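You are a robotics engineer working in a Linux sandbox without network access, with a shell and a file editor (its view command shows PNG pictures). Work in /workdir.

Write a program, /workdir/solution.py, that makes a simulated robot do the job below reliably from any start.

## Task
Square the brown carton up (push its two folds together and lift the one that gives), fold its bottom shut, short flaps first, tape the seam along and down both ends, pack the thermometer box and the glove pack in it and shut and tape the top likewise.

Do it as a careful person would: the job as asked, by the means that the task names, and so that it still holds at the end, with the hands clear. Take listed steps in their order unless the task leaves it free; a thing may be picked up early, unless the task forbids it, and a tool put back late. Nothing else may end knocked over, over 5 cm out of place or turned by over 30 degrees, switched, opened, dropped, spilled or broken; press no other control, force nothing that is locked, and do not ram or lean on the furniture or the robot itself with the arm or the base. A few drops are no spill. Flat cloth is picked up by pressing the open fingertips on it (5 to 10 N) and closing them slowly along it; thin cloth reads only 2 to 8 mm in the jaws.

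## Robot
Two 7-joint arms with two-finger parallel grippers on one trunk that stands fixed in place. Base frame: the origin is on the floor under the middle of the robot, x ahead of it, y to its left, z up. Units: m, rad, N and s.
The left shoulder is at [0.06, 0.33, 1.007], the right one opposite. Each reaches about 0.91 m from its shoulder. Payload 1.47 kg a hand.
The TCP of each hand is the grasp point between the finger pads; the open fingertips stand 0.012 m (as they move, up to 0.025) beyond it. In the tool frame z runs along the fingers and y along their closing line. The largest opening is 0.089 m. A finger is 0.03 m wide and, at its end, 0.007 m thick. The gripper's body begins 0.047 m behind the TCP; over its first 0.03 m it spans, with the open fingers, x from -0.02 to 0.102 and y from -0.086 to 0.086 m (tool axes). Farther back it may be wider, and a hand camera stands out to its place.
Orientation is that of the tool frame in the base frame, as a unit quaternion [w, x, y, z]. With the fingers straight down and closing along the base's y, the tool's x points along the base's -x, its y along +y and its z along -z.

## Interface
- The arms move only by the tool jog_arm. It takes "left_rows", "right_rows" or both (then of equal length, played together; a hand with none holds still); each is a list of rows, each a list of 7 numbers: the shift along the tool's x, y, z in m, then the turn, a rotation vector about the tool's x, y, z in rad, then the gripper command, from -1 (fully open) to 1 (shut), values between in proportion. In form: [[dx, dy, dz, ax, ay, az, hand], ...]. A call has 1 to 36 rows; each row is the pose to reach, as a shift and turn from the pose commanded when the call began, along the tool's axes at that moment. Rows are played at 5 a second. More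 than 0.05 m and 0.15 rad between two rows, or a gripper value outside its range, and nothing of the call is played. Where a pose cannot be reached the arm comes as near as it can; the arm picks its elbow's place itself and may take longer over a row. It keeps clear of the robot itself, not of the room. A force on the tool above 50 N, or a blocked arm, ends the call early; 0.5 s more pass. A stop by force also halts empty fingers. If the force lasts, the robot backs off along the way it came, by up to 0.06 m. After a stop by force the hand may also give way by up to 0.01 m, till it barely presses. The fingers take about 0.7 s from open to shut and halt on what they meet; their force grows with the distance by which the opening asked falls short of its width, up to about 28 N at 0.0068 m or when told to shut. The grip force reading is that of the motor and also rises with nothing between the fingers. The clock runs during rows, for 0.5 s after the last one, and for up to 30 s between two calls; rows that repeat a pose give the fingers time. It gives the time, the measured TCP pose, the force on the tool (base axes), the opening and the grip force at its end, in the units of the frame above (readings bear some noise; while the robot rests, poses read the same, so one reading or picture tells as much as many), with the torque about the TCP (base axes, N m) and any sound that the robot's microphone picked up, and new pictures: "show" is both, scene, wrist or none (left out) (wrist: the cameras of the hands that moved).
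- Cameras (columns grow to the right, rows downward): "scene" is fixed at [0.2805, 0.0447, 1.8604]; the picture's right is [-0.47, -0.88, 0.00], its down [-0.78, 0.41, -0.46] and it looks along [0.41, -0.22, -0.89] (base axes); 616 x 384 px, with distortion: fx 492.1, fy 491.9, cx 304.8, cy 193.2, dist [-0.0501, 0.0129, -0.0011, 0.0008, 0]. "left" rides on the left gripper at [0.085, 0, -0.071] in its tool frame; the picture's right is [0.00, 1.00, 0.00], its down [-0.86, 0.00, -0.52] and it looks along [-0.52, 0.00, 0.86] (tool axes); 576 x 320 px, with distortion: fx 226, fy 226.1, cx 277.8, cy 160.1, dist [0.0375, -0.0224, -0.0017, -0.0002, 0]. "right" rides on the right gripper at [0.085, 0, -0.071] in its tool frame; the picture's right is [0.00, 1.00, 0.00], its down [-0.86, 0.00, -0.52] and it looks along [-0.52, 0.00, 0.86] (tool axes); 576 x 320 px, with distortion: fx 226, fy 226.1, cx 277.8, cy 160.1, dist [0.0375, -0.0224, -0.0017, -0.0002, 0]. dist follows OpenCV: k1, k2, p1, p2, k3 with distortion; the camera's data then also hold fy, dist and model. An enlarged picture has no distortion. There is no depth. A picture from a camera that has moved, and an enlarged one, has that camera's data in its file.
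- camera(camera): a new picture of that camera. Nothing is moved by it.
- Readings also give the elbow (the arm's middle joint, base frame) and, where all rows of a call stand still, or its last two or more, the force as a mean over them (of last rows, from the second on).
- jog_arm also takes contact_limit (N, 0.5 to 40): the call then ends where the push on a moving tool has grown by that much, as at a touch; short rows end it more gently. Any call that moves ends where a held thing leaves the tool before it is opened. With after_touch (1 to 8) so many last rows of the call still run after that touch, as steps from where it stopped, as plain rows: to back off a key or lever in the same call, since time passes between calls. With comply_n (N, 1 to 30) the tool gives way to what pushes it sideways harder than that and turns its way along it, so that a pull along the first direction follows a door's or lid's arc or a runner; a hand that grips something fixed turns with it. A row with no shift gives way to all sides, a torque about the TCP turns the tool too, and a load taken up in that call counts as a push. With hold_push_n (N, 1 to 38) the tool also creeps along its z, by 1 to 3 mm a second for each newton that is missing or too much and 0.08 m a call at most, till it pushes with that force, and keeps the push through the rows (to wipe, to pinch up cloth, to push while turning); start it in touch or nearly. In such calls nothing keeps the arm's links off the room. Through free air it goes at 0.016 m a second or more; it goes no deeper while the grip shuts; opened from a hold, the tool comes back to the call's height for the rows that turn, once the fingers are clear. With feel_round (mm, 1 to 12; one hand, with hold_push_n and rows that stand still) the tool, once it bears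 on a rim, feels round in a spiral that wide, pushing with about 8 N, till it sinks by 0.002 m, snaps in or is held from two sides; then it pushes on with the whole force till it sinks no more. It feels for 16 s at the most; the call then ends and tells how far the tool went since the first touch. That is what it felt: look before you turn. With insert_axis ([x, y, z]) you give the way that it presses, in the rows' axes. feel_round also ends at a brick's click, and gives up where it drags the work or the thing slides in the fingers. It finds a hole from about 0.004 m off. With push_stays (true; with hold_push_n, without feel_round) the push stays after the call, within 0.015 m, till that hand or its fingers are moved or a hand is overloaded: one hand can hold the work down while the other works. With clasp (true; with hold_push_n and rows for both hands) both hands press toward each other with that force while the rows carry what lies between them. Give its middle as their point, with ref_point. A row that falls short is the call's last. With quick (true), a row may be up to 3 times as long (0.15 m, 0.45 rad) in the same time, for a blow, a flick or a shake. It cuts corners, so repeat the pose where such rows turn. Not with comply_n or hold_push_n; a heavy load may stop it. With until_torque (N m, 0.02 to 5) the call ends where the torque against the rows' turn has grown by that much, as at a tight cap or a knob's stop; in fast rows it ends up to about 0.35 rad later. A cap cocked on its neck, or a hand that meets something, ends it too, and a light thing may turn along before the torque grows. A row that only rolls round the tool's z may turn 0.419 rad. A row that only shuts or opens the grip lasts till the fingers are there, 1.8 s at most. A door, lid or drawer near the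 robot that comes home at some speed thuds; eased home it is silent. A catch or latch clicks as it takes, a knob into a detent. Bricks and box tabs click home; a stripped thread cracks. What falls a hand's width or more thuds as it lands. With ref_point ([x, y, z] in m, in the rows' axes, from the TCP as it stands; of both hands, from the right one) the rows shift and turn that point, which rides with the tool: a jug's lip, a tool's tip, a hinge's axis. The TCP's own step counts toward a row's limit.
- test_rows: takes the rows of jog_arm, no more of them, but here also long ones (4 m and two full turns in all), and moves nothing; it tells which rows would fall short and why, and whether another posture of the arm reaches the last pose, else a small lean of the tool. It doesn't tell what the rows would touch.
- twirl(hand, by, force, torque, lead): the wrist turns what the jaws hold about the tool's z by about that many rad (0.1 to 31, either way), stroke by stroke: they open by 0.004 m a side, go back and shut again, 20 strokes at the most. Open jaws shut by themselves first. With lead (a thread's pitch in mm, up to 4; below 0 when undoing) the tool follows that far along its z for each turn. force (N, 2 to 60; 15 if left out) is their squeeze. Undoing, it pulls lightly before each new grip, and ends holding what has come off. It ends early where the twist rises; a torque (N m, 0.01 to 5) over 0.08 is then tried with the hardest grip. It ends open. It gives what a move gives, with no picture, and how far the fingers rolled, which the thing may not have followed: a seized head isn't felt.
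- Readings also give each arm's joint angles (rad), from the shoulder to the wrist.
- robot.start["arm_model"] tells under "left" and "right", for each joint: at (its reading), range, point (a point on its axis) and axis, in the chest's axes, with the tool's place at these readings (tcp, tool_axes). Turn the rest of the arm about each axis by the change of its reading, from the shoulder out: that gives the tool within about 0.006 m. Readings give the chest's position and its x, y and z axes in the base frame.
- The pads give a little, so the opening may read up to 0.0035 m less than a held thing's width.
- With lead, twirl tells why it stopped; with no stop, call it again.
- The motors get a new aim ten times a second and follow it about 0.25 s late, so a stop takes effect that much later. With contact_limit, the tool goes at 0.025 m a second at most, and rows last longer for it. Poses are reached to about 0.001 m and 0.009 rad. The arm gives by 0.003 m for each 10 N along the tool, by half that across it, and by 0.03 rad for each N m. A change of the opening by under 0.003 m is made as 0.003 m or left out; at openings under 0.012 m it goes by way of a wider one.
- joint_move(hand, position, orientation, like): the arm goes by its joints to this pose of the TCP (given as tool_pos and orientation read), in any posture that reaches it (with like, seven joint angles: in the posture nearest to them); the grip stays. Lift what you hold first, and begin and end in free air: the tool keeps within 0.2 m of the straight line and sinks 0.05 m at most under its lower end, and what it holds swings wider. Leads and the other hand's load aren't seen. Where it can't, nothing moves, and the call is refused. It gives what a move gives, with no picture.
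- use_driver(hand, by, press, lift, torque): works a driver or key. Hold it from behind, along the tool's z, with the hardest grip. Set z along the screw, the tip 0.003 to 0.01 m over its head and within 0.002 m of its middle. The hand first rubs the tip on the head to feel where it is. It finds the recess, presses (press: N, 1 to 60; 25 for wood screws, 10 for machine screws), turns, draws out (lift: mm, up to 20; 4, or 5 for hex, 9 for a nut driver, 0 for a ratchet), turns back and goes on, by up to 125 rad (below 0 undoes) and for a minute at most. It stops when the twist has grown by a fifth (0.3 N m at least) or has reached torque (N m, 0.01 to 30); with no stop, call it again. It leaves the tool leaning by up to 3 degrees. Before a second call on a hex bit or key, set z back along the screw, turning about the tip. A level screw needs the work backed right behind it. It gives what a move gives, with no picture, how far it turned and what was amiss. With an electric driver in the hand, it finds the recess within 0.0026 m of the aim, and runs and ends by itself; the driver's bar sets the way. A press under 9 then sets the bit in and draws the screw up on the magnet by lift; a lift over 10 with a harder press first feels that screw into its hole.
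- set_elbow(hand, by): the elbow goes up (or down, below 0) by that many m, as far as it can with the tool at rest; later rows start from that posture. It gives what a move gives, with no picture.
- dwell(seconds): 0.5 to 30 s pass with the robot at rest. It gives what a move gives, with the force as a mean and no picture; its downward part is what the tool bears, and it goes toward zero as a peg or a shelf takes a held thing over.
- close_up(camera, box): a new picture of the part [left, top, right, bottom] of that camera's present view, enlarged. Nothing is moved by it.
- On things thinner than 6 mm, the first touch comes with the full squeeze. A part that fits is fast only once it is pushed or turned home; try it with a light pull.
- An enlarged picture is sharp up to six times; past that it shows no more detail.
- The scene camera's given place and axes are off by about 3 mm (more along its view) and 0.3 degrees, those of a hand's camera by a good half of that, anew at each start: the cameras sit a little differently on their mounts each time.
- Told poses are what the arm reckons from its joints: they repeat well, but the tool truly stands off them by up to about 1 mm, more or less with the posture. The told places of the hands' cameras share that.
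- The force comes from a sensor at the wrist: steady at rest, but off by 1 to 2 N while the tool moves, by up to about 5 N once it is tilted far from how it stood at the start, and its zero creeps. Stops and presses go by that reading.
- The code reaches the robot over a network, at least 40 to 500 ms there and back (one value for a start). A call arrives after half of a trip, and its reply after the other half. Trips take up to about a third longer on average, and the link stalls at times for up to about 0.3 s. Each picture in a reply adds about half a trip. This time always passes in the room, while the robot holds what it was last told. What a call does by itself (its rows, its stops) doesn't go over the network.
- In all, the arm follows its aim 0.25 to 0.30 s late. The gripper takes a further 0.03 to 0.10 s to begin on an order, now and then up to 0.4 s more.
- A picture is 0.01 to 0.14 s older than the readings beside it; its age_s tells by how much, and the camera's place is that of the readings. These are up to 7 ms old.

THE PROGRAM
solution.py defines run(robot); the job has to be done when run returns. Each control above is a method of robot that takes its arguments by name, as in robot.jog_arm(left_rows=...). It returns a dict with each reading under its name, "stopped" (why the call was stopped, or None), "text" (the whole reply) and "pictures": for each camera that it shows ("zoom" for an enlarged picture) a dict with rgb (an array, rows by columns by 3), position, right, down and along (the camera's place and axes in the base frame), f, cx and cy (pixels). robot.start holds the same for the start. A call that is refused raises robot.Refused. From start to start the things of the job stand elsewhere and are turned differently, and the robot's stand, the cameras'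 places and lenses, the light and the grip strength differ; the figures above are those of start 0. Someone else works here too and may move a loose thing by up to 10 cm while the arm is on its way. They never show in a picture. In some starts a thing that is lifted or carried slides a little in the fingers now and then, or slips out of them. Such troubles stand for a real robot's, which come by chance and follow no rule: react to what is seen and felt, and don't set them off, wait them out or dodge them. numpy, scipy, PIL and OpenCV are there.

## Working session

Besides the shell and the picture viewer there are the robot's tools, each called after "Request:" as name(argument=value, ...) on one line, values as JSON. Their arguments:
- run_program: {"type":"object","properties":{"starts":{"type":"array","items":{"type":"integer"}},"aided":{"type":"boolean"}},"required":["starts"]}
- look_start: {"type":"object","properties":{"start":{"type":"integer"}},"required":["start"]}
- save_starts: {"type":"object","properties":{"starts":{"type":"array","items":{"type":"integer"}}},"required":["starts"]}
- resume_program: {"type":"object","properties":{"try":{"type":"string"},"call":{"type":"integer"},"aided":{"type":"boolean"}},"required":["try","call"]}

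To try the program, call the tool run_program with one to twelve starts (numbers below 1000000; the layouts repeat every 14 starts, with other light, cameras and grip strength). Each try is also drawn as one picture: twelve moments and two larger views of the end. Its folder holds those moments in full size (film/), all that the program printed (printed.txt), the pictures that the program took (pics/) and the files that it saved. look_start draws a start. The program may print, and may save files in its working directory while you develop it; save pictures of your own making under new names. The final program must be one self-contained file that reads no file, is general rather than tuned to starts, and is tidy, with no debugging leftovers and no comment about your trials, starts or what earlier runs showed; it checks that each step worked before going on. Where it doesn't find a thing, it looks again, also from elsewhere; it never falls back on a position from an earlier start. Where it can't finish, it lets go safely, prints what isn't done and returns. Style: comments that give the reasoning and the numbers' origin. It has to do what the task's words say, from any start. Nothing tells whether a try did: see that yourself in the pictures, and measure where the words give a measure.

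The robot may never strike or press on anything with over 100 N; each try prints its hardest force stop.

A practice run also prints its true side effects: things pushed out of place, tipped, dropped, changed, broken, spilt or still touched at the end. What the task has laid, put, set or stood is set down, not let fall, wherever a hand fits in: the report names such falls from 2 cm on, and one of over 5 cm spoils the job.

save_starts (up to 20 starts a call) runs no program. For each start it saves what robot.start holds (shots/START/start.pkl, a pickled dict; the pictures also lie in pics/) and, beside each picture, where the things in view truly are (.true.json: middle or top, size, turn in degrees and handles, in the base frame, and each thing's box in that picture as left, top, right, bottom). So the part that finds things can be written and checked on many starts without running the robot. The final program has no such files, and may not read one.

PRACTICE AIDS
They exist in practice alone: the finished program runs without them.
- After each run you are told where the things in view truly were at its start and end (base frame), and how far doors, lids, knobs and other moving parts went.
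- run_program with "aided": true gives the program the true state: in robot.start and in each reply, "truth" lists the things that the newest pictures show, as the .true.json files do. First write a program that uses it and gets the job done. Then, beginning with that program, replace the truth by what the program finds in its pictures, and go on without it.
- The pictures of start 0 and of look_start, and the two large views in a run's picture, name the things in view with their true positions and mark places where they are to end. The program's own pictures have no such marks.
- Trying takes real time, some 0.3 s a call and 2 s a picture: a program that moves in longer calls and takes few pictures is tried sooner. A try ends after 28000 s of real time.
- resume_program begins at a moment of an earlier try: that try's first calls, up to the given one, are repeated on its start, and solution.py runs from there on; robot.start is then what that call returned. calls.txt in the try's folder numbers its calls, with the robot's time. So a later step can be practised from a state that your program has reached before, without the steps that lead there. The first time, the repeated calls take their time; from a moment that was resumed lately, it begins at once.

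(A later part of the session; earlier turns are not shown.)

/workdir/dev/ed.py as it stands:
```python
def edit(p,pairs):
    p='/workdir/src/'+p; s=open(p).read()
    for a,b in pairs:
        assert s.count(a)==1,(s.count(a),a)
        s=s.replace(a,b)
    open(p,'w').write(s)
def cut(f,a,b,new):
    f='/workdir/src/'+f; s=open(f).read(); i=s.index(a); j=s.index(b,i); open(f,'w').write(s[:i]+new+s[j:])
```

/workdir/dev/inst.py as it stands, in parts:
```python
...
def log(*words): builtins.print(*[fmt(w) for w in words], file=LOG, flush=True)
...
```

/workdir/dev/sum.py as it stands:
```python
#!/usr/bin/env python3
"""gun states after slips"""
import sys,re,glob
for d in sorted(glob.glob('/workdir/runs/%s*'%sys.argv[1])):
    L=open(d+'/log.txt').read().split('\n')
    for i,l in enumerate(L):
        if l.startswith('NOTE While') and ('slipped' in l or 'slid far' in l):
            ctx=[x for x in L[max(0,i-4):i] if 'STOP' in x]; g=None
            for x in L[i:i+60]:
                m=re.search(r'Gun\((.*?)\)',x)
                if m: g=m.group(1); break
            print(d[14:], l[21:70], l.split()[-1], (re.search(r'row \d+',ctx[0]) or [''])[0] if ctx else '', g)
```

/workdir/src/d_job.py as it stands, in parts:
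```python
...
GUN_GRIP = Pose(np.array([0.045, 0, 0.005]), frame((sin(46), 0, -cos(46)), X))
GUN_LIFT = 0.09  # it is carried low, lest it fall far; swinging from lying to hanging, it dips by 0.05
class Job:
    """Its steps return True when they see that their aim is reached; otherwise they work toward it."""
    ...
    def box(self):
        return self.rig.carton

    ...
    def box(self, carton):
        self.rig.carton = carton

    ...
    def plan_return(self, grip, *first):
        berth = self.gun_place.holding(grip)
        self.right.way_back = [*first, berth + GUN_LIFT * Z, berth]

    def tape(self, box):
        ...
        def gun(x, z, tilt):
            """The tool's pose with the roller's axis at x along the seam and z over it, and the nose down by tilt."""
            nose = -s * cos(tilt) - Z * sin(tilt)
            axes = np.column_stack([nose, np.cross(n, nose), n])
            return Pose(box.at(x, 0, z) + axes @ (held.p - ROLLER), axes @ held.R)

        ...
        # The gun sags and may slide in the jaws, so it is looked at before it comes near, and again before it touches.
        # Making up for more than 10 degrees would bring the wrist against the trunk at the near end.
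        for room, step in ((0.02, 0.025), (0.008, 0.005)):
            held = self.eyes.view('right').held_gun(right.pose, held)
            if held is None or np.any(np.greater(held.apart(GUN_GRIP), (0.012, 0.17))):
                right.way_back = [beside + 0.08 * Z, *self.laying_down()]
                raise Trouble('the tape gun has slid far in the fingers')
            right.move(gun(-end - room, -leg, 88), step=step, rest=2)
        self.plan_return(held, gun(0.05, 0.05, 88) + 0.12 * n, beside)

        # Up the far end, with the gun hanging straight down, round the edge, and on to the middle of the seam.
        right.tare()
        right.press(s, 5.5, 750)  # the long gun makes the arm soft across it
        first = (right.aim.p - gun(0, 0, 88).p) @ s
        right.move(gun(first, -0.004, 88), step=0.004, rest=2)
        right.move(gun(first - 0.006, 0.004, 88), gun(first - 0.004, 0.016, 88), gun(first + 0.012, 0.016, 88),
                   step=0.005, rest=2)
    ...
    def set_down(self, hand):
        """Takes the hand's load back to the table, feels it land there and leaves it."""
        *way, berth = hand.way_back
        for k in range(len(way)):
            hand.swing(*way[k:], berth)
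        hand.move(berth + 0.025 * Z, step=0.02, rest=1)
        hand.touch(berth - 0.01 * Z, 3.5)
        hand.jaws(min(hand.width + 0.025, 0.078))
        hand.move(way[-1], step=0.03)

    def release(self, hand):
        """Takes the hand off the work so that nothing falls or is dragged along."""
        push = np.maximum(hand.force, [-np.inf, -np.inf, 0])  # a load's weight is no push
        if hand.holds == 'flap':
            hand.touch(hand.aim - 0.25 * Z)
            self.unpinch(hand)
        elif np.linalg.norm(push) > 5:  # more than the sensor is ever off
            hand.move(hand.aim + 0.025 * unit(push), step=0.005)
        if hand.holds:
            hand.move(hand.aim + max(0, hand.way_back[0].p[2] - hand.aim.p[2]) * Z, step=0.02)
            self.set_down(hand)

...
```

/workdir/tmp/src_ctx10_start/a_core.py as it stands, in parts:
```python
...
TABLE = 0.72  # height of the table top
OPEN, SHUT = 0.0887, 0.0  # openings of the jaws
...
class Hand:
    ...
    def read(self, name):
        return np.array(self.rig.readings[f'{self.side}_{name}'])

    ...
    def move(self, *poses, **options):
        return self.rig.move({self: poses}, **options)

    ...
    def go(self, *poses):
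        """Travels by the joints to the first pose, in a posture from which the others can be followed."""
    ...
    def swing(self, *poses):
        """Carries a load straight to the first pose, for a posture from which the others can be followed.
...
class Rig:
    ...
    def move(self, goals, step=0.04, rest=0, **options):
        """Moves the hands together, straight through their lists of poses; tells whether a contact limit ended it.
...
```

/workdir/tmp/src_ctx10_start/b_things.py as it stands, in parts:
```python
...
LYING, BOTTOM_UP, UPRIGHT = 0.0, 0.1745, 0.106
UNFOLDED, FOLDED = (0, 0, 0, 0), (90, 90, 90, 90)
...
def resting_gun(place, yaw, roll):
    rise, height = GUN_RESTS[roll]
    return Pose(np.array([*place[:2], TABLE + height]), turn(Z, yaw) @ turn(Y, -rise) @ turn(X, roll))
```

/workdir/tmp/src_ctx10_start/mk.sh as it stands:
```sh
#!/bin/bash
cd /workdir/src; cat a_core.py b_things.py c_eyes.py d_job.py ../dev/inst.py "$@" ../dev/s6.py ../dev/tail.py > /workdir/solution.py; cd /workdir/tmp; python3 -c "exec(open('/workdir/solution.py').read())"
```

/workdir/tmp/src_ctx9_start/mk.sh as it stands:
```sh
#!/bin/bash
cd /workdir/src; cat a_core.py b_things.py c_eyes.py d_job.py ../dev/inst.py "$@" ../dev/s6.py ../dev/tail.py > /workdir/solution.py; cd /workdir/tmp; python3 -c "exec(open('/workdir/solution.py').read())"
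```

Request:
run_program(starts=[137,144,147,153,157,159,201,124], aided=true)

```text
start 137: the program ran to its end; ended at 1113 s after 415 calls; force stops 0; side effects: none; picture: runs/087_start137/film.png
truly, at the start (base frame, m): thermometer box middle [0.63, 0.018, 0.74], turned -16.0 degrees; brown carton inside top [0.644, -0.174, 0.793], turned -86.0 degrees; glove pack middle [0.759, 0.149, 0.739], turned -15.0 degrees; brown carton back bottom flap middle [0.612, -0.316, 0.731], turned to 0.0 degrees (shut 90.0, open 0.0); brown carton front bottom flap middle [0.602, -0.177, 0.722], turned to 0.0 degrees (shut 90.0, open 0.0); brown carton left bottom flap middle [0.603, -0.142, 0.728], turned to 0.0 degrees (shut 90.0, open 0.0); brown carton right bottom flap middle [0.619, -0.351, 0.724], turned to -0.0 degrees (shut 90.0, open 0.0)
truly, at the end (base frame, m): brown carton middle [0.629, -0.129, 0.772], turned -25.0 degrees; brown carton back top flap middle [0.589, -0.229, 0.823], turned to 90.1 degrees (shut 90.0, open 0.0); brown carton left top flap middle [0.538, -0.163, 0.819], turned to 89.9 degrees (shut 90.0, open 0.0); brown carton back wall middle [0.574, -0.261, 0.772], turned to 92.7 degrees (shut 90.0, open 0.0); brown carton left wall middle [0.505, -0.149, 0.772], turned to 87.3 degrees (shut 90.0, open 0.0); brown carton front top flap middle [0.614, -0.161, 0.823], turned to 90.2 degrees (shut 90.0, open 0.0); brown carton right top flap middle [0.665, -0.227, 0.819], turned to 89.9 degrees (shut 90.0, open 0.0)
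truly, parts that move: brown carton back bottom flap turns from 90 (shut) to 0 (open) degrees: 0 at the start, -5.1 to 90.3 on the way, 90 at the end; brown carton front bottom flap turns from 90 (shut) to 0 (open) degrees: 0 at the start, -4.2 to 90.3 on the way, 90 at the end; brown carton left bottom flap turns from 90 (shut) to 0 (open) degrees: 0 at the start, 0 to 93.5 on the way, 89.7 at the end; brown carton right bottom flap turns from 90 (shut) to 0 (open) degrees: -0 at the start, -0 to 93.1 on the way, 89.7 at the end; brown carton back wall turns from 90 (shut) to 0 (open) degrees: 178 at the start, 75.4 to 178 on the way, 92.7 at the end; brown carton left wall turns from 90 (shut) to 0 (open) degrees: 2 at the start, 2 to 104.6 on the way, 87.3 at the end; brown carton right wall turns from 90 (shut) to 0 (open) degrees: 2 at the start, 2 to 104.6 on the way, 87.3 at the end; brown carton back top flap turns from 90 (shut) to 0 (open) degrees: 0 at the start, -51.5 to 90.3 on the way, 90.1 at the end
While trying to shut and tape its bottom: the tape gun has slipped out of the right hand 195 f:1626 shut:1090 set_down:1514
STEPS 109 206st 248 286 314 415ss 415

start 144: the program ran to its end; ended at 1170 s after 453 calls; force stops 0; side effects: none; picture: runs/087_start144/film.png
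truly, at the start (base frame, m): thermometer box middle [0.649, 0.009, 0.74], turned 4.0 degrees; brown carton inside top [0.642, -0.149, 0.793], turned -87.0 degrees; glove pack middle [0.721, 0.098, 0.739], turned 6.0 degrees; brown carton back bottom flap middle [0.607, -0.291, 0.731], turned to 0.0 degrees (shut 90.0, open 0.0); brown carton back wall middle [0.694, -0.286, 0.731], turned to 178.0 degrees (shut 90.0, open 0.0); brown carton front bottom flap middle [0.601, -0.151, 0.722], turned to 0.0 degrees (shut 90.0, open 0.0); brown carton left bottom flap middle [0.603, -0.116, 0.728], turned to 0.0 degrees (shut 90.0, open 0.0); brown carton left wall middle [0.685, -0.112, 0.728], turned to 2.0 degrees (shut 90.0, open 0.0); brown carton back top flap middle [0.78, -0.282, 0.731], turned to 0.0 degrees (shut 90.0, open 0.0); brown carton front top flap middle [0.773, -0.143, 0.722], turned to 0.0 degrees (shut 90.0, open 0.0); brown carton left top flap middle [0.768, -0.108, 0.728], turned to 0.0 degrees (shut 90.0, open 0.0); red tape gun middle [0.781, -0.517, 0.749], turned 11.0 degrees
truly, at the end (base frame, m): brown carton middle [0.636, -0.127, 0.772], turned -25.0 degrees; brown carton back top flap middle [0.597, -0.227, 0.823], turned to 90.0 degrees (shut 90.0, open 0.0); brown carton left top flap middle [0.545, -0.162, 0.819], turned to 89.8 degrees (shut 90.0, open 0.0); brown carton back wall middle [0.582, -0.26, 0.772], turned to 92.7 degrees (shut 90.0, open 0.0); brown carton left wall middle [0.512, -0.149, 0.772], turned to 87.3 degrees (shut 90.0, open 0.0); brown carton front top flap middle [0.621, -0.159, 0.823], turned to 90.2 degrees (shut 90.0, open 0.0)
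truly, parts that move: brown carton back bottom flap turns from 90 (shut) to 0 (open) degrees: 0 at the start, -5.2 to 90.3 on the way, 90 at the end; brown carton back wall turns from 90 (shut) to 0 (open) degrees: 178 at the start, 75.5 to 178 on the way, 92.7 at the end; brown carton front bottom flap turns from 90 (shut) to 0 (open) degrees: 0 at the start, -3.4 to 90.3 on the way, 90 at the end; brown carton left bottom flap turns from 90 (shut) to 0 (open) degrees: 0 at the start, 0 to 95 on the way, 89.7 at the end; brown carton left wall turns from 90 (shut) to 0 (open) degrees: 2 at the start, 2 to 104.5 on the way, 87.3 at the end; brown carton back top flap turns from 90 (shut) to 0 (open) degrees: 0 at the start, -51.7 to 90.2 on the way, 90 at the end; brown carton front top flap turns from 90 (shut) to 0 (open) degrees: 0 at the start, -49.7 to 90.3 on the way, 90.2 at the end; brown carton left top flap turns from 90 (shut) to 0 (open) degrees: 0 at the start, -1.5 to 94.4 on the way, 89.8 at the end
While trying to pack the glove pack: the glove pack has slipped out of the left hand 289 f:1626 <lambda>:912 put_in:1391
STEPS 108 209s 234 271 334t 453ss 453

start 147: the program ran to its end; ended at 1362 s after 487 calls; force stops 0; side effects: none; picture: runs/087_start147/film.png
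truly, at the start (base frame, m): brown carton middle [0.67, -0.139, 0.722], turned -87.0 degrees; thermometer box middle [0.728, 0.04, 0.74], turned 4.0 degrees; brown carton inside top [0.626, -0.141, 0.793], turned -87.0 degrees; glove pack middle [0.642, 0.145, 0.739], turned -11.0 degrees; brown carton back bottom flap middle [0.59, -0.283, 0.731], turned to 0.0 degrees (shut 90.0, open 0.0); pleated filter middle [0.65, 0.25, 0.731], turned 180.0 degrees; brown carton back wall middle [0.677, -0.279, 0.731], turned to 178.0 degrees (shut 90.0, open 0.0); brown carton front bottom flap middle [0.584, -0.143, 0.722], turned to 0.0 degrees (shut 90.0, open 0.0); brown carton left bottom flap middle [0.586, -0.108, 0.728], turned to 0.0 degrees (shut 90.0, open 0.0); filter cover middle [0.745, 0.243, 0.732], turned 180.0 degrees; brown carton left wall middle [0.669, -0.104, 0.728], turned to 2.0 degrees (shut 90.0, open 0.0); pleated filter middle [0.65, 0.335, 0.731], turned 180.0 degrees; brown carton back top flap middle [0.763, -0.275, 0.731], turned to 0.0 degrees (shut 90.0, open 0.0); filter cover middle [0.745, 0.335, 0.732], turned 180.0 degrees; brown carton front top flap middle [0.757, -0.135, 0.722], turned to 0.0 degrees (shut 90.0, open 0.0); brown carton left top flap middle [0.751, -0.1, 0.728], turned to 0.0 degrees (shut 90.0, open 0.0)
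truly, at the end (base frame, m): brown carton middle [0.627, -0.107, 0.772], turned -22.0 degrees; brown carton back top flap middle [0.59, -0.208, 0.823], turned to 90.1 degrees (shut 90.0, open 0.0); brown carton back wall middle [0.576, -0.241, 0.772], turned to 91.3 degrees (shut 90.0, open 0.0); brown carton left top flap middle [0.536, -0.147, 0.819], turned to 89.9 degrees (shut 90.0, open 0.0); brown carton left wall middle [0.503, -0.134, 0.772], turned to 88.7 degrees (shut 90.0, open 0.0)
truly, parts that move: brown carton back bottom flap turns from 90 (shut) to 0 (open) degrees: 0 at the start, -5.1 to 90.3 on the way, 90 at the end; brown carton back wall turns from 90 (shut) to 0 (open) degrees: 178 at the start, 75.7 to 178 on the way, 91.3 at the end; brown carton front bottom flap turns from 90 (shut) to 0 (open) degrees: 0 at the start, -3.6 to 90.3 on the way, 90 at the end; brown carton left bottom flap turns from 90 (shut) to 0 (open) degrees: 0 at the start, 0 to 95.1 on the way, 89.7 at the end; brown carton left wall turns from 90 (shut) to 0 (open) degrees: 2 at the start, 2 to 104.3 on the way, 88.7 at the end; brown carton back top flap turns from 90 (shut) to 0 (open) degrees: 0 at the start, -53.4 to 90.3 on the way, 90.1 at the end; brown carton front top flap turns from 90 (shut) to 0 (open) degrees: 0 at the start, -49.4 to 90.3 on the way, 90.2 at the end; brown carton left top flap turns from 90 (shut) to 0 (open) degrees: 0 at the start, -1.2 to 93.5 on the way, 89.9 at the end
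While trying to shut and tape its bottom: the tape gun has slid far in the fingers 157 f:1626 shut:1087 tape:1267
While trying to shut and tape its top: the tape gun has slipped out of the right hand 388 f:1626 shut:1086 fetch_gun:1191
While trying to shut and tape its top: the tape gun has slipped out of the right hand 461 f:1626 shut:1090 set_down:1514
STEPS 108 253s 278 315 343 472sst 486

start 153: the program ran to its end; ended at 1052 s after 425 calls; force stops 0; side effects: none; picture: runs/087_start153/film.png
truly, at the start (base frame, m): thermometer box middle [0.783, -0.018, 0.74], turned -6.0 degrees; brown carton inside top [0.619, -0.207, 0.793], turned -71.0 degrees; glove pack middle [0.729, 0.118, 0.739], turned -26.0 degrees; brown carton front bottom flap middle [0.579, -0.22, 0.722], turned to 0.0 degrees (shut 90.0, open 0.0); brown carton left bottom flap middle [0.572, -0.186, 0.728], turned to 0.0 degrees (shut 90.0, open 0.0); brown carton back bottom flap middle [0.625, -0.352, 0.731], turned to 0.0 degrees (shut 90.0, open 0.0); brown carton right bottom flap middle [0.64, -0.384, 0.724], turned to -0.0 degrees (shut 90.0, open 0.0); brown carton left wall middle [0.649, -0.159, 0.728], turned to 2.0 degrees (shut 90.0, open 0.0); brown carton back wall middle [0.707, -0.324, 0.731], turned to 178.0 degrees (shut 90.0, open 0.0); brown carton right wall middle [0.718, -0.357, 0.724], turned to 2.0 degrees (shut 90.0, open 0.0); pleated filter middle [0.7, 0.335, 0.731], turned 180.0 degrees; brown carton left top flap middle [0.727, -0.132, 0.728], turned to 0.0 degrees (shut 90.0, open 0.0); brown carton front top flap middle [0.743, -0.164, 0.722], turned to 0.0 degrees (shut 90.0, open 0.0); brown carton back top flap middle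 [0.788, -0.296, 0.731], turned to 0.0 degrees (shut 90.0, open 0.0)
truly, at the end (base frame, m): brown carton middle [0.662, -0.12, 0.772], turned -25.0 degrees; brown carton back top flap middle [0.622, -0.22, 0.823], turned to 90.1 degrees (shut 90.0, open 0.0); brown carton left top flap middle [0.57, -0.155, 0.819], turned to 89.9 degrees (shut 90.0, open 0.0); brown carton back wall middle [0.607, -0.253, 0.772], turned to 92.7 degrees (shut 90.0, open 0.0)
truly, parts that move: brown carton front bottom flap turns from 90 (shut) to 0 (open) degrees: 0 at the start, -3.9 to 90.3 on the way, 90 at the end; brown carton left bottom flap turns from 90 (shut) to 0 (open) degrees: 0 at the start, 0 to 94.9 on the way, 89.7 at the end; brown carton back bottom flap turns from 90 (shut) to 0 (open) degrees: 0 at the start, -5.2 to 90.3 on the way, 90 at the end; brown carton right bottom flap turns from 90 (shut) to 0 (open) degrees: -0 at the start, -0 to 93.6 on the way, 89.7 at the end; brown carton left wall turns from 90 (shut) to 0 (open) degrees: 2 at the start, 2 to 104.2 on the way, 87.3 at the end; brown carton back wall turns from 90 (shut) to 0 (open) degrees: 178 at the start, 75.8 to 178 on the way, 92.7 at the end; brown carton right wall turns from 90 (shut) to 0 (open) degrees: 2 at the start, 2 to 104.2 on the way, 87.3 at the end; brown carton left top flap turns from 90 (shut) to 0 (open) degrees: 0 at the start, -1.2 to 92.9 on the way, 89.9 at the end
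STEPS 109 213s 238 275 303 425ss 425

start 157: the program ran to its end; ended at 973 s after 415 calls; force stops 0; side effects: pc gun is still touched; picture: runs/087_start157/film.png
truly, at the start (base frame, m): thermometer box middle [0.724, -0.011, 0.74], turned 2.0 degrees; brown carton inside top [0.661, -0.183, 0.793], turned -117.0 degrees; glove pack middle [0.624, 0.112, 0.739], turned 0.0 degrees; brown carton back bottom flap middle [0.561, -0.289, 0.731], turned to 0.0 degrees (shut 90.0, open 0.0); brown carton right bottom flap middle [0.548, -0.322, 0.724], turned to -0.0 degrees (shut 90.0, open 0.0); brown carton right wall middle [0.622, -0.359, 0.724], turned to 2.0 degrees (shut 90.0, open 0.0); brown carton back wall middle [0.638, -0.328, 0.731], turned to 178.0 degrees (shut 90.0, open 0.0); pleated filter middle [0.65, 0.335, 0.731], turned 180.0 degrees; brown carton front bottom flap middle [0.624, -0.164, 0.722], turned to 0.0 degrees (shut 90.0, open 0.0); brown carton left bottom flap middle [0.643, -0.134, 0.728], turned to 0.0 degrees (shut 90.0, open 0.0); brown carton right top flap middle [0.695, -0.396, 0.724], turned to -0.0 degrees (shut 90.0, open 0.0); brown carton back top flap middle [0.715, -0.367, 0.731], turned to 0.0 degrees (shut 90.0, open 0.0)
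truly, at the end (base frame, m): brown carton middle [0.625, -0.112, 0.772], turned -22.0 degrees; glove pack middle [0.611, -0.186, 0.786], turned -22.0 degrees; red tape gun middle [0.66, -0.374, 0.974], turned 23.0 degrees; brown carton back top flap middle [0.59, -0.214, 0.823], turned to 90.2 degrees (shut 90.0, open 0.0); brown carton right top flap middle [0.667, -0.207, 0.819], turned to 89.9 degrees (shut 90.0, open 0.0); brown carton back wall middle [0.577, -0.247, 0.772], turned to 92.3 degrees (shut 90.0, open 0.0); brown carton right wall middle [0.7, -0.219, 0.772], turned to 87.7 degrees (shut 90.0, open 0.0); brown carton front top flap middle [0.612, -0.145, 0.823], turned to 90.2 degrees (shut 90.0, open 0.0); brown carton left top flap middle [0.536, -0.152, 0.819], turned to 89.9 degrees (shut 90.0, open 0.0); brown carton left wall middle [0.502, -0.14, 0.772], turned to 87.7 degrees (shut 90.0, open 0.0)
truly, parts that move: brown carton back bottom flap turns from 90 (shut) to 0 (open) degrees: 0 at the start, -5.2 to 90.3 on the way, 90 at the end; brown carton right bottom flap turns from 90 (shut) to 0 (open) degrees: -0 at the start, -0.1 to 93.8 on the way, 89.7 at the end; brown carton right wall turns from 90 (shut) to 0 (open) degrees: 2 at the start, 2 to 104.1 on the way, 87.7 at the end; brown carton back wall turns from 90 (shut) to 0 (open) degrees: 178 at the start, 75.9 to 178 on the way, 92.3 at the end; brown carton front bottom flap turns from 90 (shut) to 0 (open) degrees: 0 at the start, -3.8 to 90.3 on the way, 90 at the end; brown carton left bottom flap turns from 90 (shut) to 0 (open) degrees: 0 at the start, 0 to 94.4 on the way, 89.7 at the end; brown carton right top flap turns from 90 (shut) to 0 (open) degrees: -0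 at the start, -0 to 92.8 on the way, 89.9 at the end; brown carton back top flap turns from 90 (shut) to 0 (open) degrees: 0 at the start, -50.8 to 90.3 on the way, 90.2 at the end
While trying to shut and tape its top: right hand out of reach, approached as far as the arm can: row 5 (row 5: joint 6 at its end (1 is at the should 404 f:1626 shut:1090 set_down:1514
While letting go with the right hand: right hand out of reach, approached as far as the arm can: row 1 (row 1: joint 6 at its end (1 is at the shoulde 405 release:1529 move:277 move:416
While trying to shut and tape its top: a hand has not let go 405 
While letting go with the right hand: right hand out of reach, approached as far as the arm can: row 1 (row 1: joint 6 at its end (1 is at the shoulde 406 release:1529 move:277 move:416
While trying to shut and tape its top: a hand has not let go 406 
While letting go with the right hand: right hand out of reach, approached as far as the arm can: row 1 (row 1: joint 6 at its end (1 is at the shoulde 407 release:1529 move:277 move:416
While trying to shut and tape its top: a hand has not let go 407 
While letting go with the right hand: right hand out of reach, approached as far as the arm can: row 1 (row 1: joint 6 at its end (1 is at the shoulde 408 release:1529 move:277 move:416
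While trying to shut and tape its top: a hand has not let go 408 
While letting go with the right hand: right hand out of reach, approached as far as the arm can: row 1 (row 1: joint 6 at its end (1 is at the shoulde 409 release:1529 move:277 move:416
While trying to shut and tape its top: a hand has not let go 409 
While letting go with the right hand: right hand out of reach, approached as far as the arm can: row 1 (row 1: joint 6 at its end (1 is at the shoulde 410 release:1529 move:277 move:416
While trying to shut and tape its top: a hand has not let go 410 
While letting go with the right hand: right hand out of reach, approached as far as the arm can: row 1 (row 1: joint 6 at its end (1 is at the shoulde 411 release:1529 move:277 move:416
While trying to shut and tape its top: a hand has not let go 411 
While letting go with the right hand: right hand out of reach, approached as far as the arm can: row 5 (row 5: joint 6 at its end (1 is at the shoulde 414 release:1530 set_down:1514 swing:376
Not done: shut and tape its top; put the tape gun back 414 
While letting go with the right hand: right hand out of reach, approached as far as the arm can: row 1 (row 1: joint 6 at its end (1 is at the shoulde 415 release:1529 move:277 move:416
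STEPS 99 219s 244 283 313

start 159: the program ran to its end; ended at 1157 s after 422 calls; force stops 0; side effects: none; picture: runs/087_start159/film.png
truly, at the start (base frame, m): brown carton middle [0.641, -0.154, 0.722], turned -77.0 degrees; thermometer box middle [0.73, 0.013, 0.74], turned -6.0 degrees; brown carton inside top [0.598, -0.164, 0.793], turned -77.0 degrees; glove pack middle [0.664, 0.148, 0.739], turned -27.0 degrees; brown carton back bottom flap middle [0.589, -0.309, 0.731], turned to 0.0 degrees (shut 90.0, open 0.0); brown carton front bottom flap middle [0.557, -0.173, 0.722], turned to 0.0 degrees (shut 90.0, open 0.0); brown carton left bottom flap middle [0.553, -0.138, 0.728], turned to 0.0 degrees (shut 90.0, open 0.0); brown carton back wall middle [0.673, -0.29, 0.731], turned to 178.0 degrees (shut 90.0, open 0.0); brown carton left wall middle [0.633, -0.119, 0.728], turned to 2.0 degrees (shut 90.0, open 0.0); pleated filter middle [0.7, 0.25, 0.731], turned 180.0 degrees; brown carton back top flap middle [0.757, -0.271, 0.731], turned to 0.0 degrees (shut 90.0, open 0.0); pleated filter middle [0.7, 0.335, 0.731], turned 180.0 degrees; brown carton front top flap middle [0.725, -0.134, 0.722], turned to 0.0 degrees (shut 90.0, open 0.0); brown carton left top flap middle [0.714, -0.101, 0.728], turned to 0.0 degrees (shut 90.0, open 0.0)
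truly, at the end (base frame, m): brown carton middle [0.656, -0.119, 0.772], turned -27.0 degrees; brown carton back top flap middle [0.612, -0.217, 0.823], turned to 90.1 degrees (shut 90.0, open 0.0); brown carton back wall middle [0.595, -0.249, 0.772], turned to 92.7 degrees (shut 90.0, open 0.0); brown carton left top flap middle [0.563, -0.15, 0.819], turned to 89.9 degrees (shut 90.0, open 0.0)
truly, parts that move: brown carton back bottom flap turns from 90 (shut) to 0 (open) degrees: 0 at the start, -5.1 to 90.3 on the way, 90 at the end; brown carton front bottom flap turns from 90 (shut) to 0 (open) degrees: 0 at the start, -3.8 to 90.3 on the way, 90 at the end; brown carton left bottom flap turns from 90 (shut) to 0 (open) degrees: 0 at the start, 0 to 94.5 on the way, 89.7 at the end; brown carton back wall turns from 90 (shut) to 0 (open) degrees: 178 at the start, 75.2 to 178 on the way, 92.7 at the end; brown carton left wall turns from 90 (shut) to 0 (open) degrees: 2 at the start, 2 to 104.8 on the way, 87.3 at the end; brown carton back top flap turns from 90 (shut) to 0 (open) degrees: 0 at the start, -51.3 to 90.3 on the way, 90.1 at the end; brown carton front top flap turns from 90 (shut) to 0 (open) degrees: 0 at the start, -49.1 to 90.3 on the way, 90.3 at the end; brown carton left top flap turns from 90 (shut) to 0 (open) degrees: 0 at the start, -1.5 to 93.3 on the way, 89.9 at the end
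STEPS 109 211s 253 291 319 422ss 422

start 201: the program ran to its end; ended at 1084 s after 400 calls; force stops 0; side effects: none; picture: runs/087_start201/film.png
truly, at the start (base frame, m): thermometer box middle [0.73, 0.013, 0.74], turned -6.0 degrees; brown carton inside top [0.598, -0.164, 0.793], turned -77.0 degrees; glove pack middle [0.664, 0.148, 0.739], turned -27.0 degrees; brown carton front bottom flap middle [0.557, -0.173, 0.722], turned to 0.0 degrees (shut 90.0, open 0.0); brown carton left bottom flap middle [0.553, -0.138, 0.728], turned to 0.0 degrees (shut 90.0, open 0.0); brown carton back bottom flap middle [0.589, -0.309, 0.731], turned to 0.0 degrees (shut 90.0, open 0.0); brown carton left wall middle [0.633, -0.119, 0.728], turned to 2.0 degrees (shut 90.0, open 0.0); brown carton back wall middle [0.673, -0.29, 0.731], turned to 178.0 degrees (shut 90.0, open 0.0); pleated filter middle [0.7, 0.335, 0.731], turned 180.0 degrees
truly, at the end (base frame, m): brown carton middle [0.633, -0.107, 0.772], turned -21.0 degrees; brown carton back top flap middle [0.601, -0.21, 0.823], turned to 90.1 degrees (shut 90.0, open 0.0); brown carton left top flap middle [0.545, -0.148, 0.819], turned to 89.9 degrees (shut 90.0, open 0.0); brown carton back wall middle [0.588, -0.243, 0.772], turned to 92.5 degrees (shut 90.0, open 0.0); brown carton left wall middle [0.511, -0.137, 0.772], turned to 87.5 degrees (shut 90.0, open 0.0)
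truly, parts that move: brown carton front bottom flap turns from 90 (shut) to 0 (open) degrees: 0 at the start, -3.8 to 90.3 on the way, 90 at the end; brown carton left bottom flap turns from 90 (shut) to 0 (open) degrees: 0 at the start, 0 to 96.1 on the way, 89.7 at the end; brown carton back bottom flap turns from 90 (shut) to 0 (open) degrees: 0 at the start, -5.1 to 90.3 on the way, 90 at the end; brown carton left wall turns from 90 (shut) to 0 (open) degrees: 2 at the start, 2 to 103.8 on the way, 87.5 at the end; brown carton back wall turns from 90 (shut) to 0 (open) degrees: 178 at the start, 76.2 to 178 on the way, 92.5 at the end; brown carton back top flap turns from 90 (shut) to 0 (open) degrees: 0 at the start, -52.1 to 90.3 on the way, 90.1 at the end; brown carton left top flap turns from 90 (shut) to 0 (open) degrees: 0 at the start, 0 to 92.9 on the way, 89.9 at the end; brown carton front top flap turns from 90 (shut) to 0 (open) degrees: 0 at the start, -48.9 to 90.3 on the way, 90.2 at the end
STEPS 108 210s 235 272 300 398ss 398

start 124: the program ran to its end; ended at 1096 s after 411 calls; force stops 0; side effects: pc gun is still touched; picture: runs/087_start124/film.png
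truly, at the start (base frame, m): brown carton middle [0.673, -0.177, 0.722], turned -89.0 degrees; thermometer box middle [0.717, -0.015, 0.74], turned -2.0 degrees; brown carton inside top [0.628, -0.178, 0.793], turned -89.0 degrees; glove pack middle [0.607, 0.127, 0.739], turned 5.0 degrees; pleated filter middle [0.65, 0.25, 0.731], turned 180.0 degrees; pleated filter middle [0.65, 0.335, 0.731], turned 180.0 degrees; filter cover middle [0.745, 0.243, 0.732], turned 180.0 degrees; filter cover middle [0.745, 0.335, 0.732], turned 180.0 degrees; brown carton front bottom flap middle [0.586, -0.178, 0.722], turned to 0.0 degrees (shut 90.0, open 0.0); brown carton left bottom flap middle [0.589, -0.143, 0.728], turned to 0.0 degrees (shut 90.0, open 0.0); brown carton back bottom flap middle [0.589, -0.318, 0.731], turned to 0.0 degrees (shut 90.0, open 0.0); outlet cover middle [0.835, 0.33, 0.731], turned 180.0 degrees; brown carton left wall middle [0.672, -0.142, 0.728], turned to 2.0 degrees (shut 90.0, open 0.0); brown carton back wall middle [0.675, -0.317, 0.731], turned to 178.0 degrees (shut 90.0, open 0.0)
truly, at the end (base frame, m): brown carton middle [0.638, -0.124, 0.772], turned -25.0 degrees; glove pack middle [0.613, -0.194, 0.786], turned -24.0 degrees; red tape gun middle [0.66, -0.385, 0.99], turned 19.0 degrees; brown carton back top flap middle [0.597, -0.224, 0.823], turned to 90.0 degrees (shut 90.0, open 0.0); brown carton right top flap middle [0.674, -0.221, 0.819], turned to 89.8 degrees (shut 90.0, open 0.0); brown carton back wall middle [0.582, -0.256, 0.772], turned to 91.9 degrees (shut 90.0, open 0.0); brown carton right wall middle [0.707, -0.235, 0.772], turned to 88.1 degrees (shut 90.0, open 0.0); brown carton front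 top flap middle [0.623, -0.157, 0.823], turned to 90.1 degrees (shut 90.0, open 0.0); brown carton left top flap middle [0.546, -0.16, 0.819], turned to 89.8 degrees (shut 90.0, open 0.0); brown carton left wall middle [0.513, -0.146, 0.772], turned to 88.1 degrees (shut 90.0, open 0.0); carton leaflet middle [0.969, -0.219, 0.853], turned -79.0 degrees
truly, parts that move: brown carton front bottom flap turns from 90 (shut) to 0 (open) degrees: 0 at the start, -3.7 to 90.3 on the way, 90 at the end; brown carton left bottom flap turns from 90 (shut) to 0 (open) degrees: 0 at the start, 0 to 94.9 on the way, 89.7 at the end; brown carton back bottom flap turns from 90 (shut) to 0 (open) degrees: 0 at the start, -5.2 to 90.3 on the way, 90 at the end; brown carton left wall turns from 90 (shut) to 0 (open) degrees: 2 at the start, 2 to 104.4 on the way, 88.1 at the end; brown carton back wall turns from 90 (shut) to 0 (open) degrees: 178 at the start, 75.6 to 178 on the way, 91.9 at the end; brown carton back top flap turns from 90 (shut) to 0 (open) degrees: 0 at the start, -51 to 90.1 on the way, 90 at the end; brown carton left top flap turns from 90 (shut) to 0 (open) degrees: 0 at the start, -1.5 to 92.8 on the way, 89.8 at the end; brown carton front top flap turns from 90 (shut) to 0 (open) degrees: 0 at the start, -50.8 to 90.3 on the way, 90.1 at the end
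While trying to shut and tape its top: right hand out of reach, approached as far as the arm can: row 5 (row 5: joint 6 at its end (1 is at the should 401 f:1626 shut:1090 set_down:1514
While letting go with the right hand: right hand out of reach, approached as far as the arm can: row 1 (row 1: joint 6 at its end (1 is at the shoulde 402 release:1529 move:277 move:416
While trying to shut and tape its top: a hand has not let go 402 
While letting go with the right hand: right hand out of reach, approached as far as the arm can: row 1 (row 1: joint 6 at its end (1 is at the shoulde 403 release:1529 move:277 move:416
While trying to shut and tape its top: a hand has not let go 403 
While letting go with the right hand: right hand out of reach, approached as far as the arm can: row 1 (row 1: joint 6 at its end (1 is at the shoulde 404 release:1529 move:277 move:416
While trying to shut and tape its top: a hand has not let go 404 
While letting go with the right hand: right hand out of reach, approached as far as the arm can: row 1 (row 1: joint 6 at its end (1 is at the shoulde 405 release:1529 move:277 move:416
While trying to shut and tape its top: a hand has not let go 405 
While letting go with the right hand: right hand out of reach, approached as far as the arm can: row 5 (row 5: joint 6 at its end (1 is at the shoulde 408 release:1530 set_down:1514 swing:376
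While trying to shut and tape its top: a hand has not let go 408 
While letting go with the right hand: right hand out of reach, approached as far as the arm can: row 1 (row 1: joint 6 at its end (1 is at the shoulde 409 release:1529 move:277 move:416
While trying to shut and tape its top: a hand has not let go 409 
While letting go with the right hand: right hand out of reach, approached as far as the arm can: row 1 (row 1: joint 6 at its end (1 is at the shoulde 410 release:1529 move:277 move:416
Not done: shut and tape its top; put the tape gun back 410 
While letting go with the right hand: right hand out of reach, approached as far as the arm can: row 1 (row 1: joint 6 at its end (1 is at the shoulde 411 release:1529 move:277 move:416
STEPS 109 207s 232 269 297
```

```bash
cd /workdir/src; python3 - <<'EOF'
exec(open('/workdir/dev/ed.py').read())
edit('d_job.py',[
("self.plan_return(held, gun(0.05, 0.05, 88) + 0.12 * n, beside)","self.plan_return(held, gun(0.05, 0.06, 88) + 0.1 * n)"),
("[*first, berth + GUN_LIFT * Z, berth]","[*first, berth + 0.15 * Z, berth]"),
("""        for k in range(len(way)):
            hand.swing(*way[k:], berth)
        hand.move(berth + 0.025 * Z, step=0.02, rest=1)
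""","""        try:
            for k in range(len(way)):
                hand.swing(*way[k:], berth)
        except NoWay:  # a joint is at its end, and only another posture helps; the load swings wide on that way
            hand.go(berth + 0.3 * Z, berth)
        hand.move(berth + 0.025 * Z, step=0.02, rest=1)
"""),
("""            hand.move(hand.aim + max(0, hand.way_back[0].p[2] - hand.aim.p[2]) * Z, step=0.02)
""","""            hand.way_back = [hand.aim + max(0, hand.way_back[0].p[2] - hand.aim.p[2]) * Z, *hand.way_back]
"""),
])
EOF
cat > ../tmp/x.py <<'EOF'
RES=(5, UPRIGHT, FOLDED, 0.49)
_j2 = Job.__init__
def j2(self, robot):
    _j2(self, robot); self.box = self.box._replace(centre=np.array([0.6,-0.18,TABLE]), yaw=158)
    self.gun_place = resting_gun((0.672,-0.602), 11, 0); r = self.right; r.zero = np.zeros(3); log(r.joints)
    r.holds, r.held_width, r.opening = 'tape gun', r.width, SHUT; self.plan_return(GUN_GRIP, r.aim + 0.05 * Z + 0.05 * X)
Job.__init__ = j2
EOF
./mk.sh ../dev/res.py ../tmp/x.py; ../dev/sum.py 087; ../dev/lg.sh 087_start147 152 200 | grep -E "Gun|SEE|STOP" | grep -v TAPE | cut -c1-140
```

```text
087_start137 shut and tape its bottom: the tape gun has slippe set_down:1514 row 23 0.733,-0.556,0.749,-56,0
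087_start144 pack the glove pack: the glove pack has slipped o put_in:1391 row 14 0.783,-0.517,0.749,11,0
087_start147 shut and tape its bottom: the tape gun has slid f tape:1267  0.769,-0.273,0.897,-90,86
087_start147 shut and tape its top: the tape gun has slipped o fetch_gun:1191 row 5 0.732,-0.536,0.749,10,0
087_start147 shut and tape its top: the tape gun has slipped o set_down:1514 row 24 0.732,-0.520,0.749,10,0
152 take:1478 [2,-1,13]41 [0,0,0]22 bB90 fB90 lB90 sk88 Th(.728,.040,.740,4,0) Gl(.642,.145,.739,-11,0) Gun(.733,-.536,.749,11,0) C[.598 -.1
153 fetch_gun:1191 [2,-2,14]41 [-1,0,-4]22 Gun(.732,-.537,.838,11,1)
154 tape:1258 [1,-1,13]41 [0,0,-4]22 Gun(.698,-.416,.952,28,92)
155 SEE 13 right held_gun [-0. 0. -0.] rot-2.6
156 tape:1268 [2,-1,13]41 [0,0,-5]22 Gun(.769,-.273,.897,-90,86)
157 SEE 14 right held_gun None
161 release:1529 [0,0,1]40 [-1,0,-5]22 Gun(.769,-.274,.941,-90,86)
162 set_down:1514 [0,0,1]40 [0,0,-5]22 Gun(.699,-.421,.941,-60,89)
163 set_down:1514 [0,0,1]40 [-1,0,-4]22 Gun(.861,-.563,.945,0,62) F[.627 -.118 .841]
164 set_down:1514 [0,0,1]40 [0,1,-4]22 Gun(.860,-.564,.885,-1,63) C[.595 -.182 .841]
165 set_down:1514 [0,0,1]40 [-1,1,-1]22 Gun(.797,-.565,.863,-1,62)
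166 set_down:1514 [0,0,1]40 [0,1,1]22 fB52 Gun(.769,-.567,.845,-2,46)
167 set_down:1514 [0,0,1]40 [0,0,0]22 Gun(.747,-.564,.818,-1,30)
168 set_down:1514 [0,0,1]40 [-1,0,-1]22 Gun(.731,-.564,.785,-1,15)
169 set_down:1515 [0,0,1]40 [-1,0,0]22 Gun(.723,-.565,.762,-1,6)
170 set_down:1516 [0,0,2]40 [0,1,0]22 Gun(.723,-.565,.749,-1,0) STOP  11 (right hand): the force on the t
176 SEE 15 right carton [.594 -.184] y154.6 sk88 d.17 [53, 86, 52, 88] | bB52 fB52 lB88 rB88 sk89 C[.595 -.182 .841] y155
178 right_flap:1167 [0,0,1]40 [-1,1,-1]0 Gun(.723,-.565,.749,-1,0)
187 right_flap:1184 [2,-1,13]41 [0,0,0]0 Gun(.723,-.565,.749,-1,0)
190 SEE 16 right gun [.628 -.582 .749] y-1.1 | [[.63 -.582 .749]] -1.
193 SEE 17 right gun [.631 -.581 .749] y-.4 | [[.63 -.582 .749]] -1.
197 fetch_gun:1191 [2,-1,13]41 [-1,1,-4]22 Gun(.723,-.564,.838,-1,1)
198 tape:1258 [2,-1,12]41 [-1,1,-5]22 Gun(.692,-.410,.950,33,93)
199 SEE 18 right held_gun [-.004 0. 0. ] rot-3.5
200 tape:1268 [2,-1,13]41 [-1,0,-4]22 Gun(.764,-.259,.989,-36,90)
```

Request:
resume_program(try="087_start157", call=404, aided=true)

```text
start 157: the program ran to its end; ended at 993 s after 63 calls; force stops 0; side effects: pc gun is still touched; picture: runs/088_start157/film.png
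truly, at the start (base frame, m): thermometer box middle [0.724, -0.011, 0.74], turned 2.0 degrees; brown carton inside top [0.661, -0.183, 0.793], turned -117.0 degrees; glove pack middle [0.624, 0.112, 0.739], turned 0.0 degrees; brown carton back bottom flap middle [0.561, -0.289, 0.731], turned to 0.0 degrees (shut 90.0, open 0.0); brown carton right bottom flap middle [0.548, -0.322, 0.724], turned to -0.0 degrees (shut 90.0, open 0.0); brown carton right wall middle [0.622, -0.359, 0.724], turned to 2.0 degrees (shut 90.0, open 0.0); brown carton back wall middle [0.638, -0.328, 0.731], turned to 178.0 degrees (shut 90.0, open 0.0); pleated filter middle [0.65, 0.335, 0.731], turned 180.0 degrees; brown carton front bottom flap middle [0.624, -0.164, 0.722], turned to 0.0 degrees (shut 90.0, open 0.0); brown carton left bottom flap middle [0.643, -0.134, 0.728], turned to 0.0 degrees (shut 90.0, open 0.0); brown carton right top flap middle [0.695, -0.396, 0.724], turned to -0.0 degrees (shut 90.0, open 0.0); brown carton back top flap middle [0.715, -0.367, 0.731], turned to 0.0 degrees (shut 90.0, open 0.0)
truly, at the end (base frame, m): thermometer box middle [0.607, -0.183, 0.747], turned -22.0 degrees; glove pack middle [0.615, -0.187, 0.786], turned -22.0 degrees; red tape gun middle [0.656, -0.375, 1.014], turned 16.0 degrees; brown carton back top flap middle [0.592, -0.215, 0.823], turned to 90.1 degrees (shut 90.0, open 0.0); brown carton back wall middle [0.578, -0.248, 0.772], turned to 92.1 degrees (shut 90.0, open 0.0); brown carton front top flap middle [0.615, -0.146, 0.823], turned to 90.3 degrees (shut 90.0, open 0.0); brown carton left top flap middle [0.538, -0.152, 0.819], turned to 89.9 degrees (shut 90.0, open 0.0); brown carton left wall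 middle [0.505, -0.14, 0.772], turned to 87.9 degrees (shut 90.0, open 0.0)
truly, parts that move: brown carton back bottom flap turns from 90 (shut) to 0 (open) degrees: 0 at the start, -5.2 to 90.3 on the way, 90 at the end; brown carton right bottom flap turns from 90 (shut) to 0 (open) degrees: -0 at the start, -0.1 to 93.4 on the way, 89.7 at the end; brown carton right wall turns from 90 (shut) to 0 (open) degrees: 2 at the start, 2 to 104.1 on the way, 87.9 at the end; brown carton back wall turns from 90 (shut) to 0 (open) degrees: 178 at the start, 75.9 to 178 on the way, 92.1 at the end; brown carton front bottom flap turns from 90 (shut) to 0 (open) degrees: 0 at the start, -3.8 to 90.3 on the way, 90 at the end; brown carton left bottom flap turns from 90 (shut) to 0 (open) degrees: 0 at the start, 0 to 93.9 on the way, 89.7 at the end; brown carton right top flap turns from 90 (shut) to 0 (open) degrees: -0 at the start, -0 to 92.7 on the way, 89.9 at the end; brown carton back top flap turns from 90 (shut) to 0 (open) degrees: 0 at the start, -50.8 to 90.3 on the way, 90.1 at the end
While trying to shut and tape its top: a hand has not let go 0 
While letting go with the right hand: the right hand has no free way 2 release:1533 set_down:1517 go:339
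While trying to shut and tape its top: a hand has not let go 2 
While letting go with the right hand: the right hand has no free way 4 release:1533 set_down:1517 go:339
While trying to shut and tape its top: a hand has not let go 4 
While letting go with the right hand: the right hand has no free way 6 release:1533 set_down:1517 go:339
While trying to shut and tape its top: a hand has not let go 6 
While letting go with the right hand: the right hand has no free way 8 release:1533 set_down:1517 go:339
While trying to shut and tape its top: a hand has not let go 8 
While letting go with the right hand: the right hand has no free way 10 release:1533 set_down:1517 go:339
While trying to shut and tape its top: a hand has not let go 10 
While letting go with the right hand: the right hand has no free way 12 release:1533 set_down:1517 go:339
While trying to shut and tape its top: a hand has not let go 12 
While letting go with the right hand: the right hand has no free way 14 release:1533 set_down:1517 go:339
While trying to shut and tape its top: a hand has not let go 14 
While letting go with the right hand: the right hand has no free way 16 release:1533 set_down:1517 go:339
Not done: shut and tape its top; put the tape gun back 16 
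While letting go with the right hand: the right hand has no free way 18 release:1533 set_down:1517 go:339
STEPS
```

```bash
cd /workdir/src; ls -la; wc -l *.py; grep -n "def set_down" -A70 d_job.py b_things.py a_core.py c_eyes.py | head -150
```

```text
total 108
drwxr-xr-x 3 agent agent  4096 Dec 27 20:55 .
drwxr-xr-x 9 agent agent  4096 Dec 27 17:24 ..
-rw-r--r-- 1 agent agent 20570 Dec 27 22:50 a_core.py
-rw-r--r-- 1 agent agent  6229 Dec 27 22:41 b_things.py
-rw-r--r-- 1 agent agent 15784 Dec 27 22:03 c_eyes.py
-rw-r--r-- 1 agent agent 38003 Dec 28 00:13 d_job.py
-rwxr-xr-x 1 agent agent   242 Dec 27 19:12 final.sh
-rwxr-xr-x 1 agent agent   218 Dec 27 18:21 mk.sh
drwxr-xr-x 2 agent agent  4096 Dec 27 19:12 old
  462 a_core.py
  126 b_things.py
  283 c_eyes.py
  690 d_job.py
 1561 total
d_job.py:639:    def set_down(self, hand):
d_job.py-640-        """Takes the hand's load back to the table, feels it land there and leaves it."""
d_job.py-641-        *way, berth = hand.way_back
d_job.py-642-        try:
d_job.py-643-            for k in range(len(way)):
d_job.py-644-                hand.swing(*way[k:], berth)
d_job.py-645-        except NoWay:  # a joint is at its end, and only another posture helps; the load swings wide on that way
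d_job.py-646-            hand.go(berth + 0.3 * Z, berth)
d_job.py-647-        hand.move(berth + 0.025 * Z, step=0.02, rest=1)
d_job.py-648-        hand.touch(berth - 0.01 * Z, 3.5)
d_job.py-649-        hand.jaws(min(hand.width + 0.025, 0.078))
d_job.py-650-        hand.move(way[-1], step=0.03)
d_job.py-651-
d_job.py-652-    def release(self, hand):
d_job.py-653-        """Takes the hand off the work so that nothing falls or is dragged along."""
d_job.py-654-        push = np.maximum(hand.force, [-np.inf, -np.inf, 0])  # a load's weight is no push
d_job.py-655-        if hand.holds == 'flap':
d_job.py-656-            hand.touch(hand.aim - 0.25 * Z)
d_job.py-657-            self.unpinch(hand)
d_job.py-658-        elif np.linalg.norm(push) > 5:  # more than the sensor is ever off
d_job.py-659-            hand.move(hand.aim + 0.025 * unit(push), step=0.005)
d_job.py-660-        if hand.holds:
d_job.py-661-            hand.way_back = [hand.aim + max(0, hand.way_back[0].p[2] - hand.aim.p[2]) * Z, *hand.way_back]
d_job.py-662-            self.set_down(hand)
d_job.py-663-
d_job.py-664-    def let_go(self):
d_job.py-665-        """Frees and parks both hands, as far as they will go; one with a load comes last."""
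d_job.py-666-        for hand in sorted(self.rig.hands, key=lambda hand: hand.holds not in (None, 'flap')):
d_job.py-667-            try:
d_job.py-668-                self.release(hand)
d_job.py-669-                hand.park()
d_job.py-670-            except (Trouble, self.rig.robot.Refused) as trouble:
d_job.py-671-                print(f'While letting go with the {hand.side} hand: {trouble}')
d_job.py-672-
d_job.py-673-
d_job.py-674-def run(robot):
d_job.py-675-    job = Job(robot)
d_job.py-676-    steps = job.steps()
d_job.py-677-    for k, (name, step, rounds) in enumerate(steps):
d_job.py-678-        for _ in range(rounds):
d_job.py-679-            try:
d_job.py-680-                if any(hand.holds for hand in job.rig.hands):  # a step begins by opening the hands
d_job.py-681-                    raise Trouble('a hand has not let go')
d_job.py-682-                if step():
d_job.py-683-                    break
d_job.py-684-            except (Trouble, robot.Refused) as trouble:
d_job.py-685-                print(f'While trying to {name}: {trouble}')
d_job.py-686-                job.let_go()
d_job.py-687-        else:
d_job.py-688-            print('Not done:', '; '.join(name for name, _, _ in steps[k:]))
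d_job.py-689-            break
d_job.py-690-    job.let_go()
```

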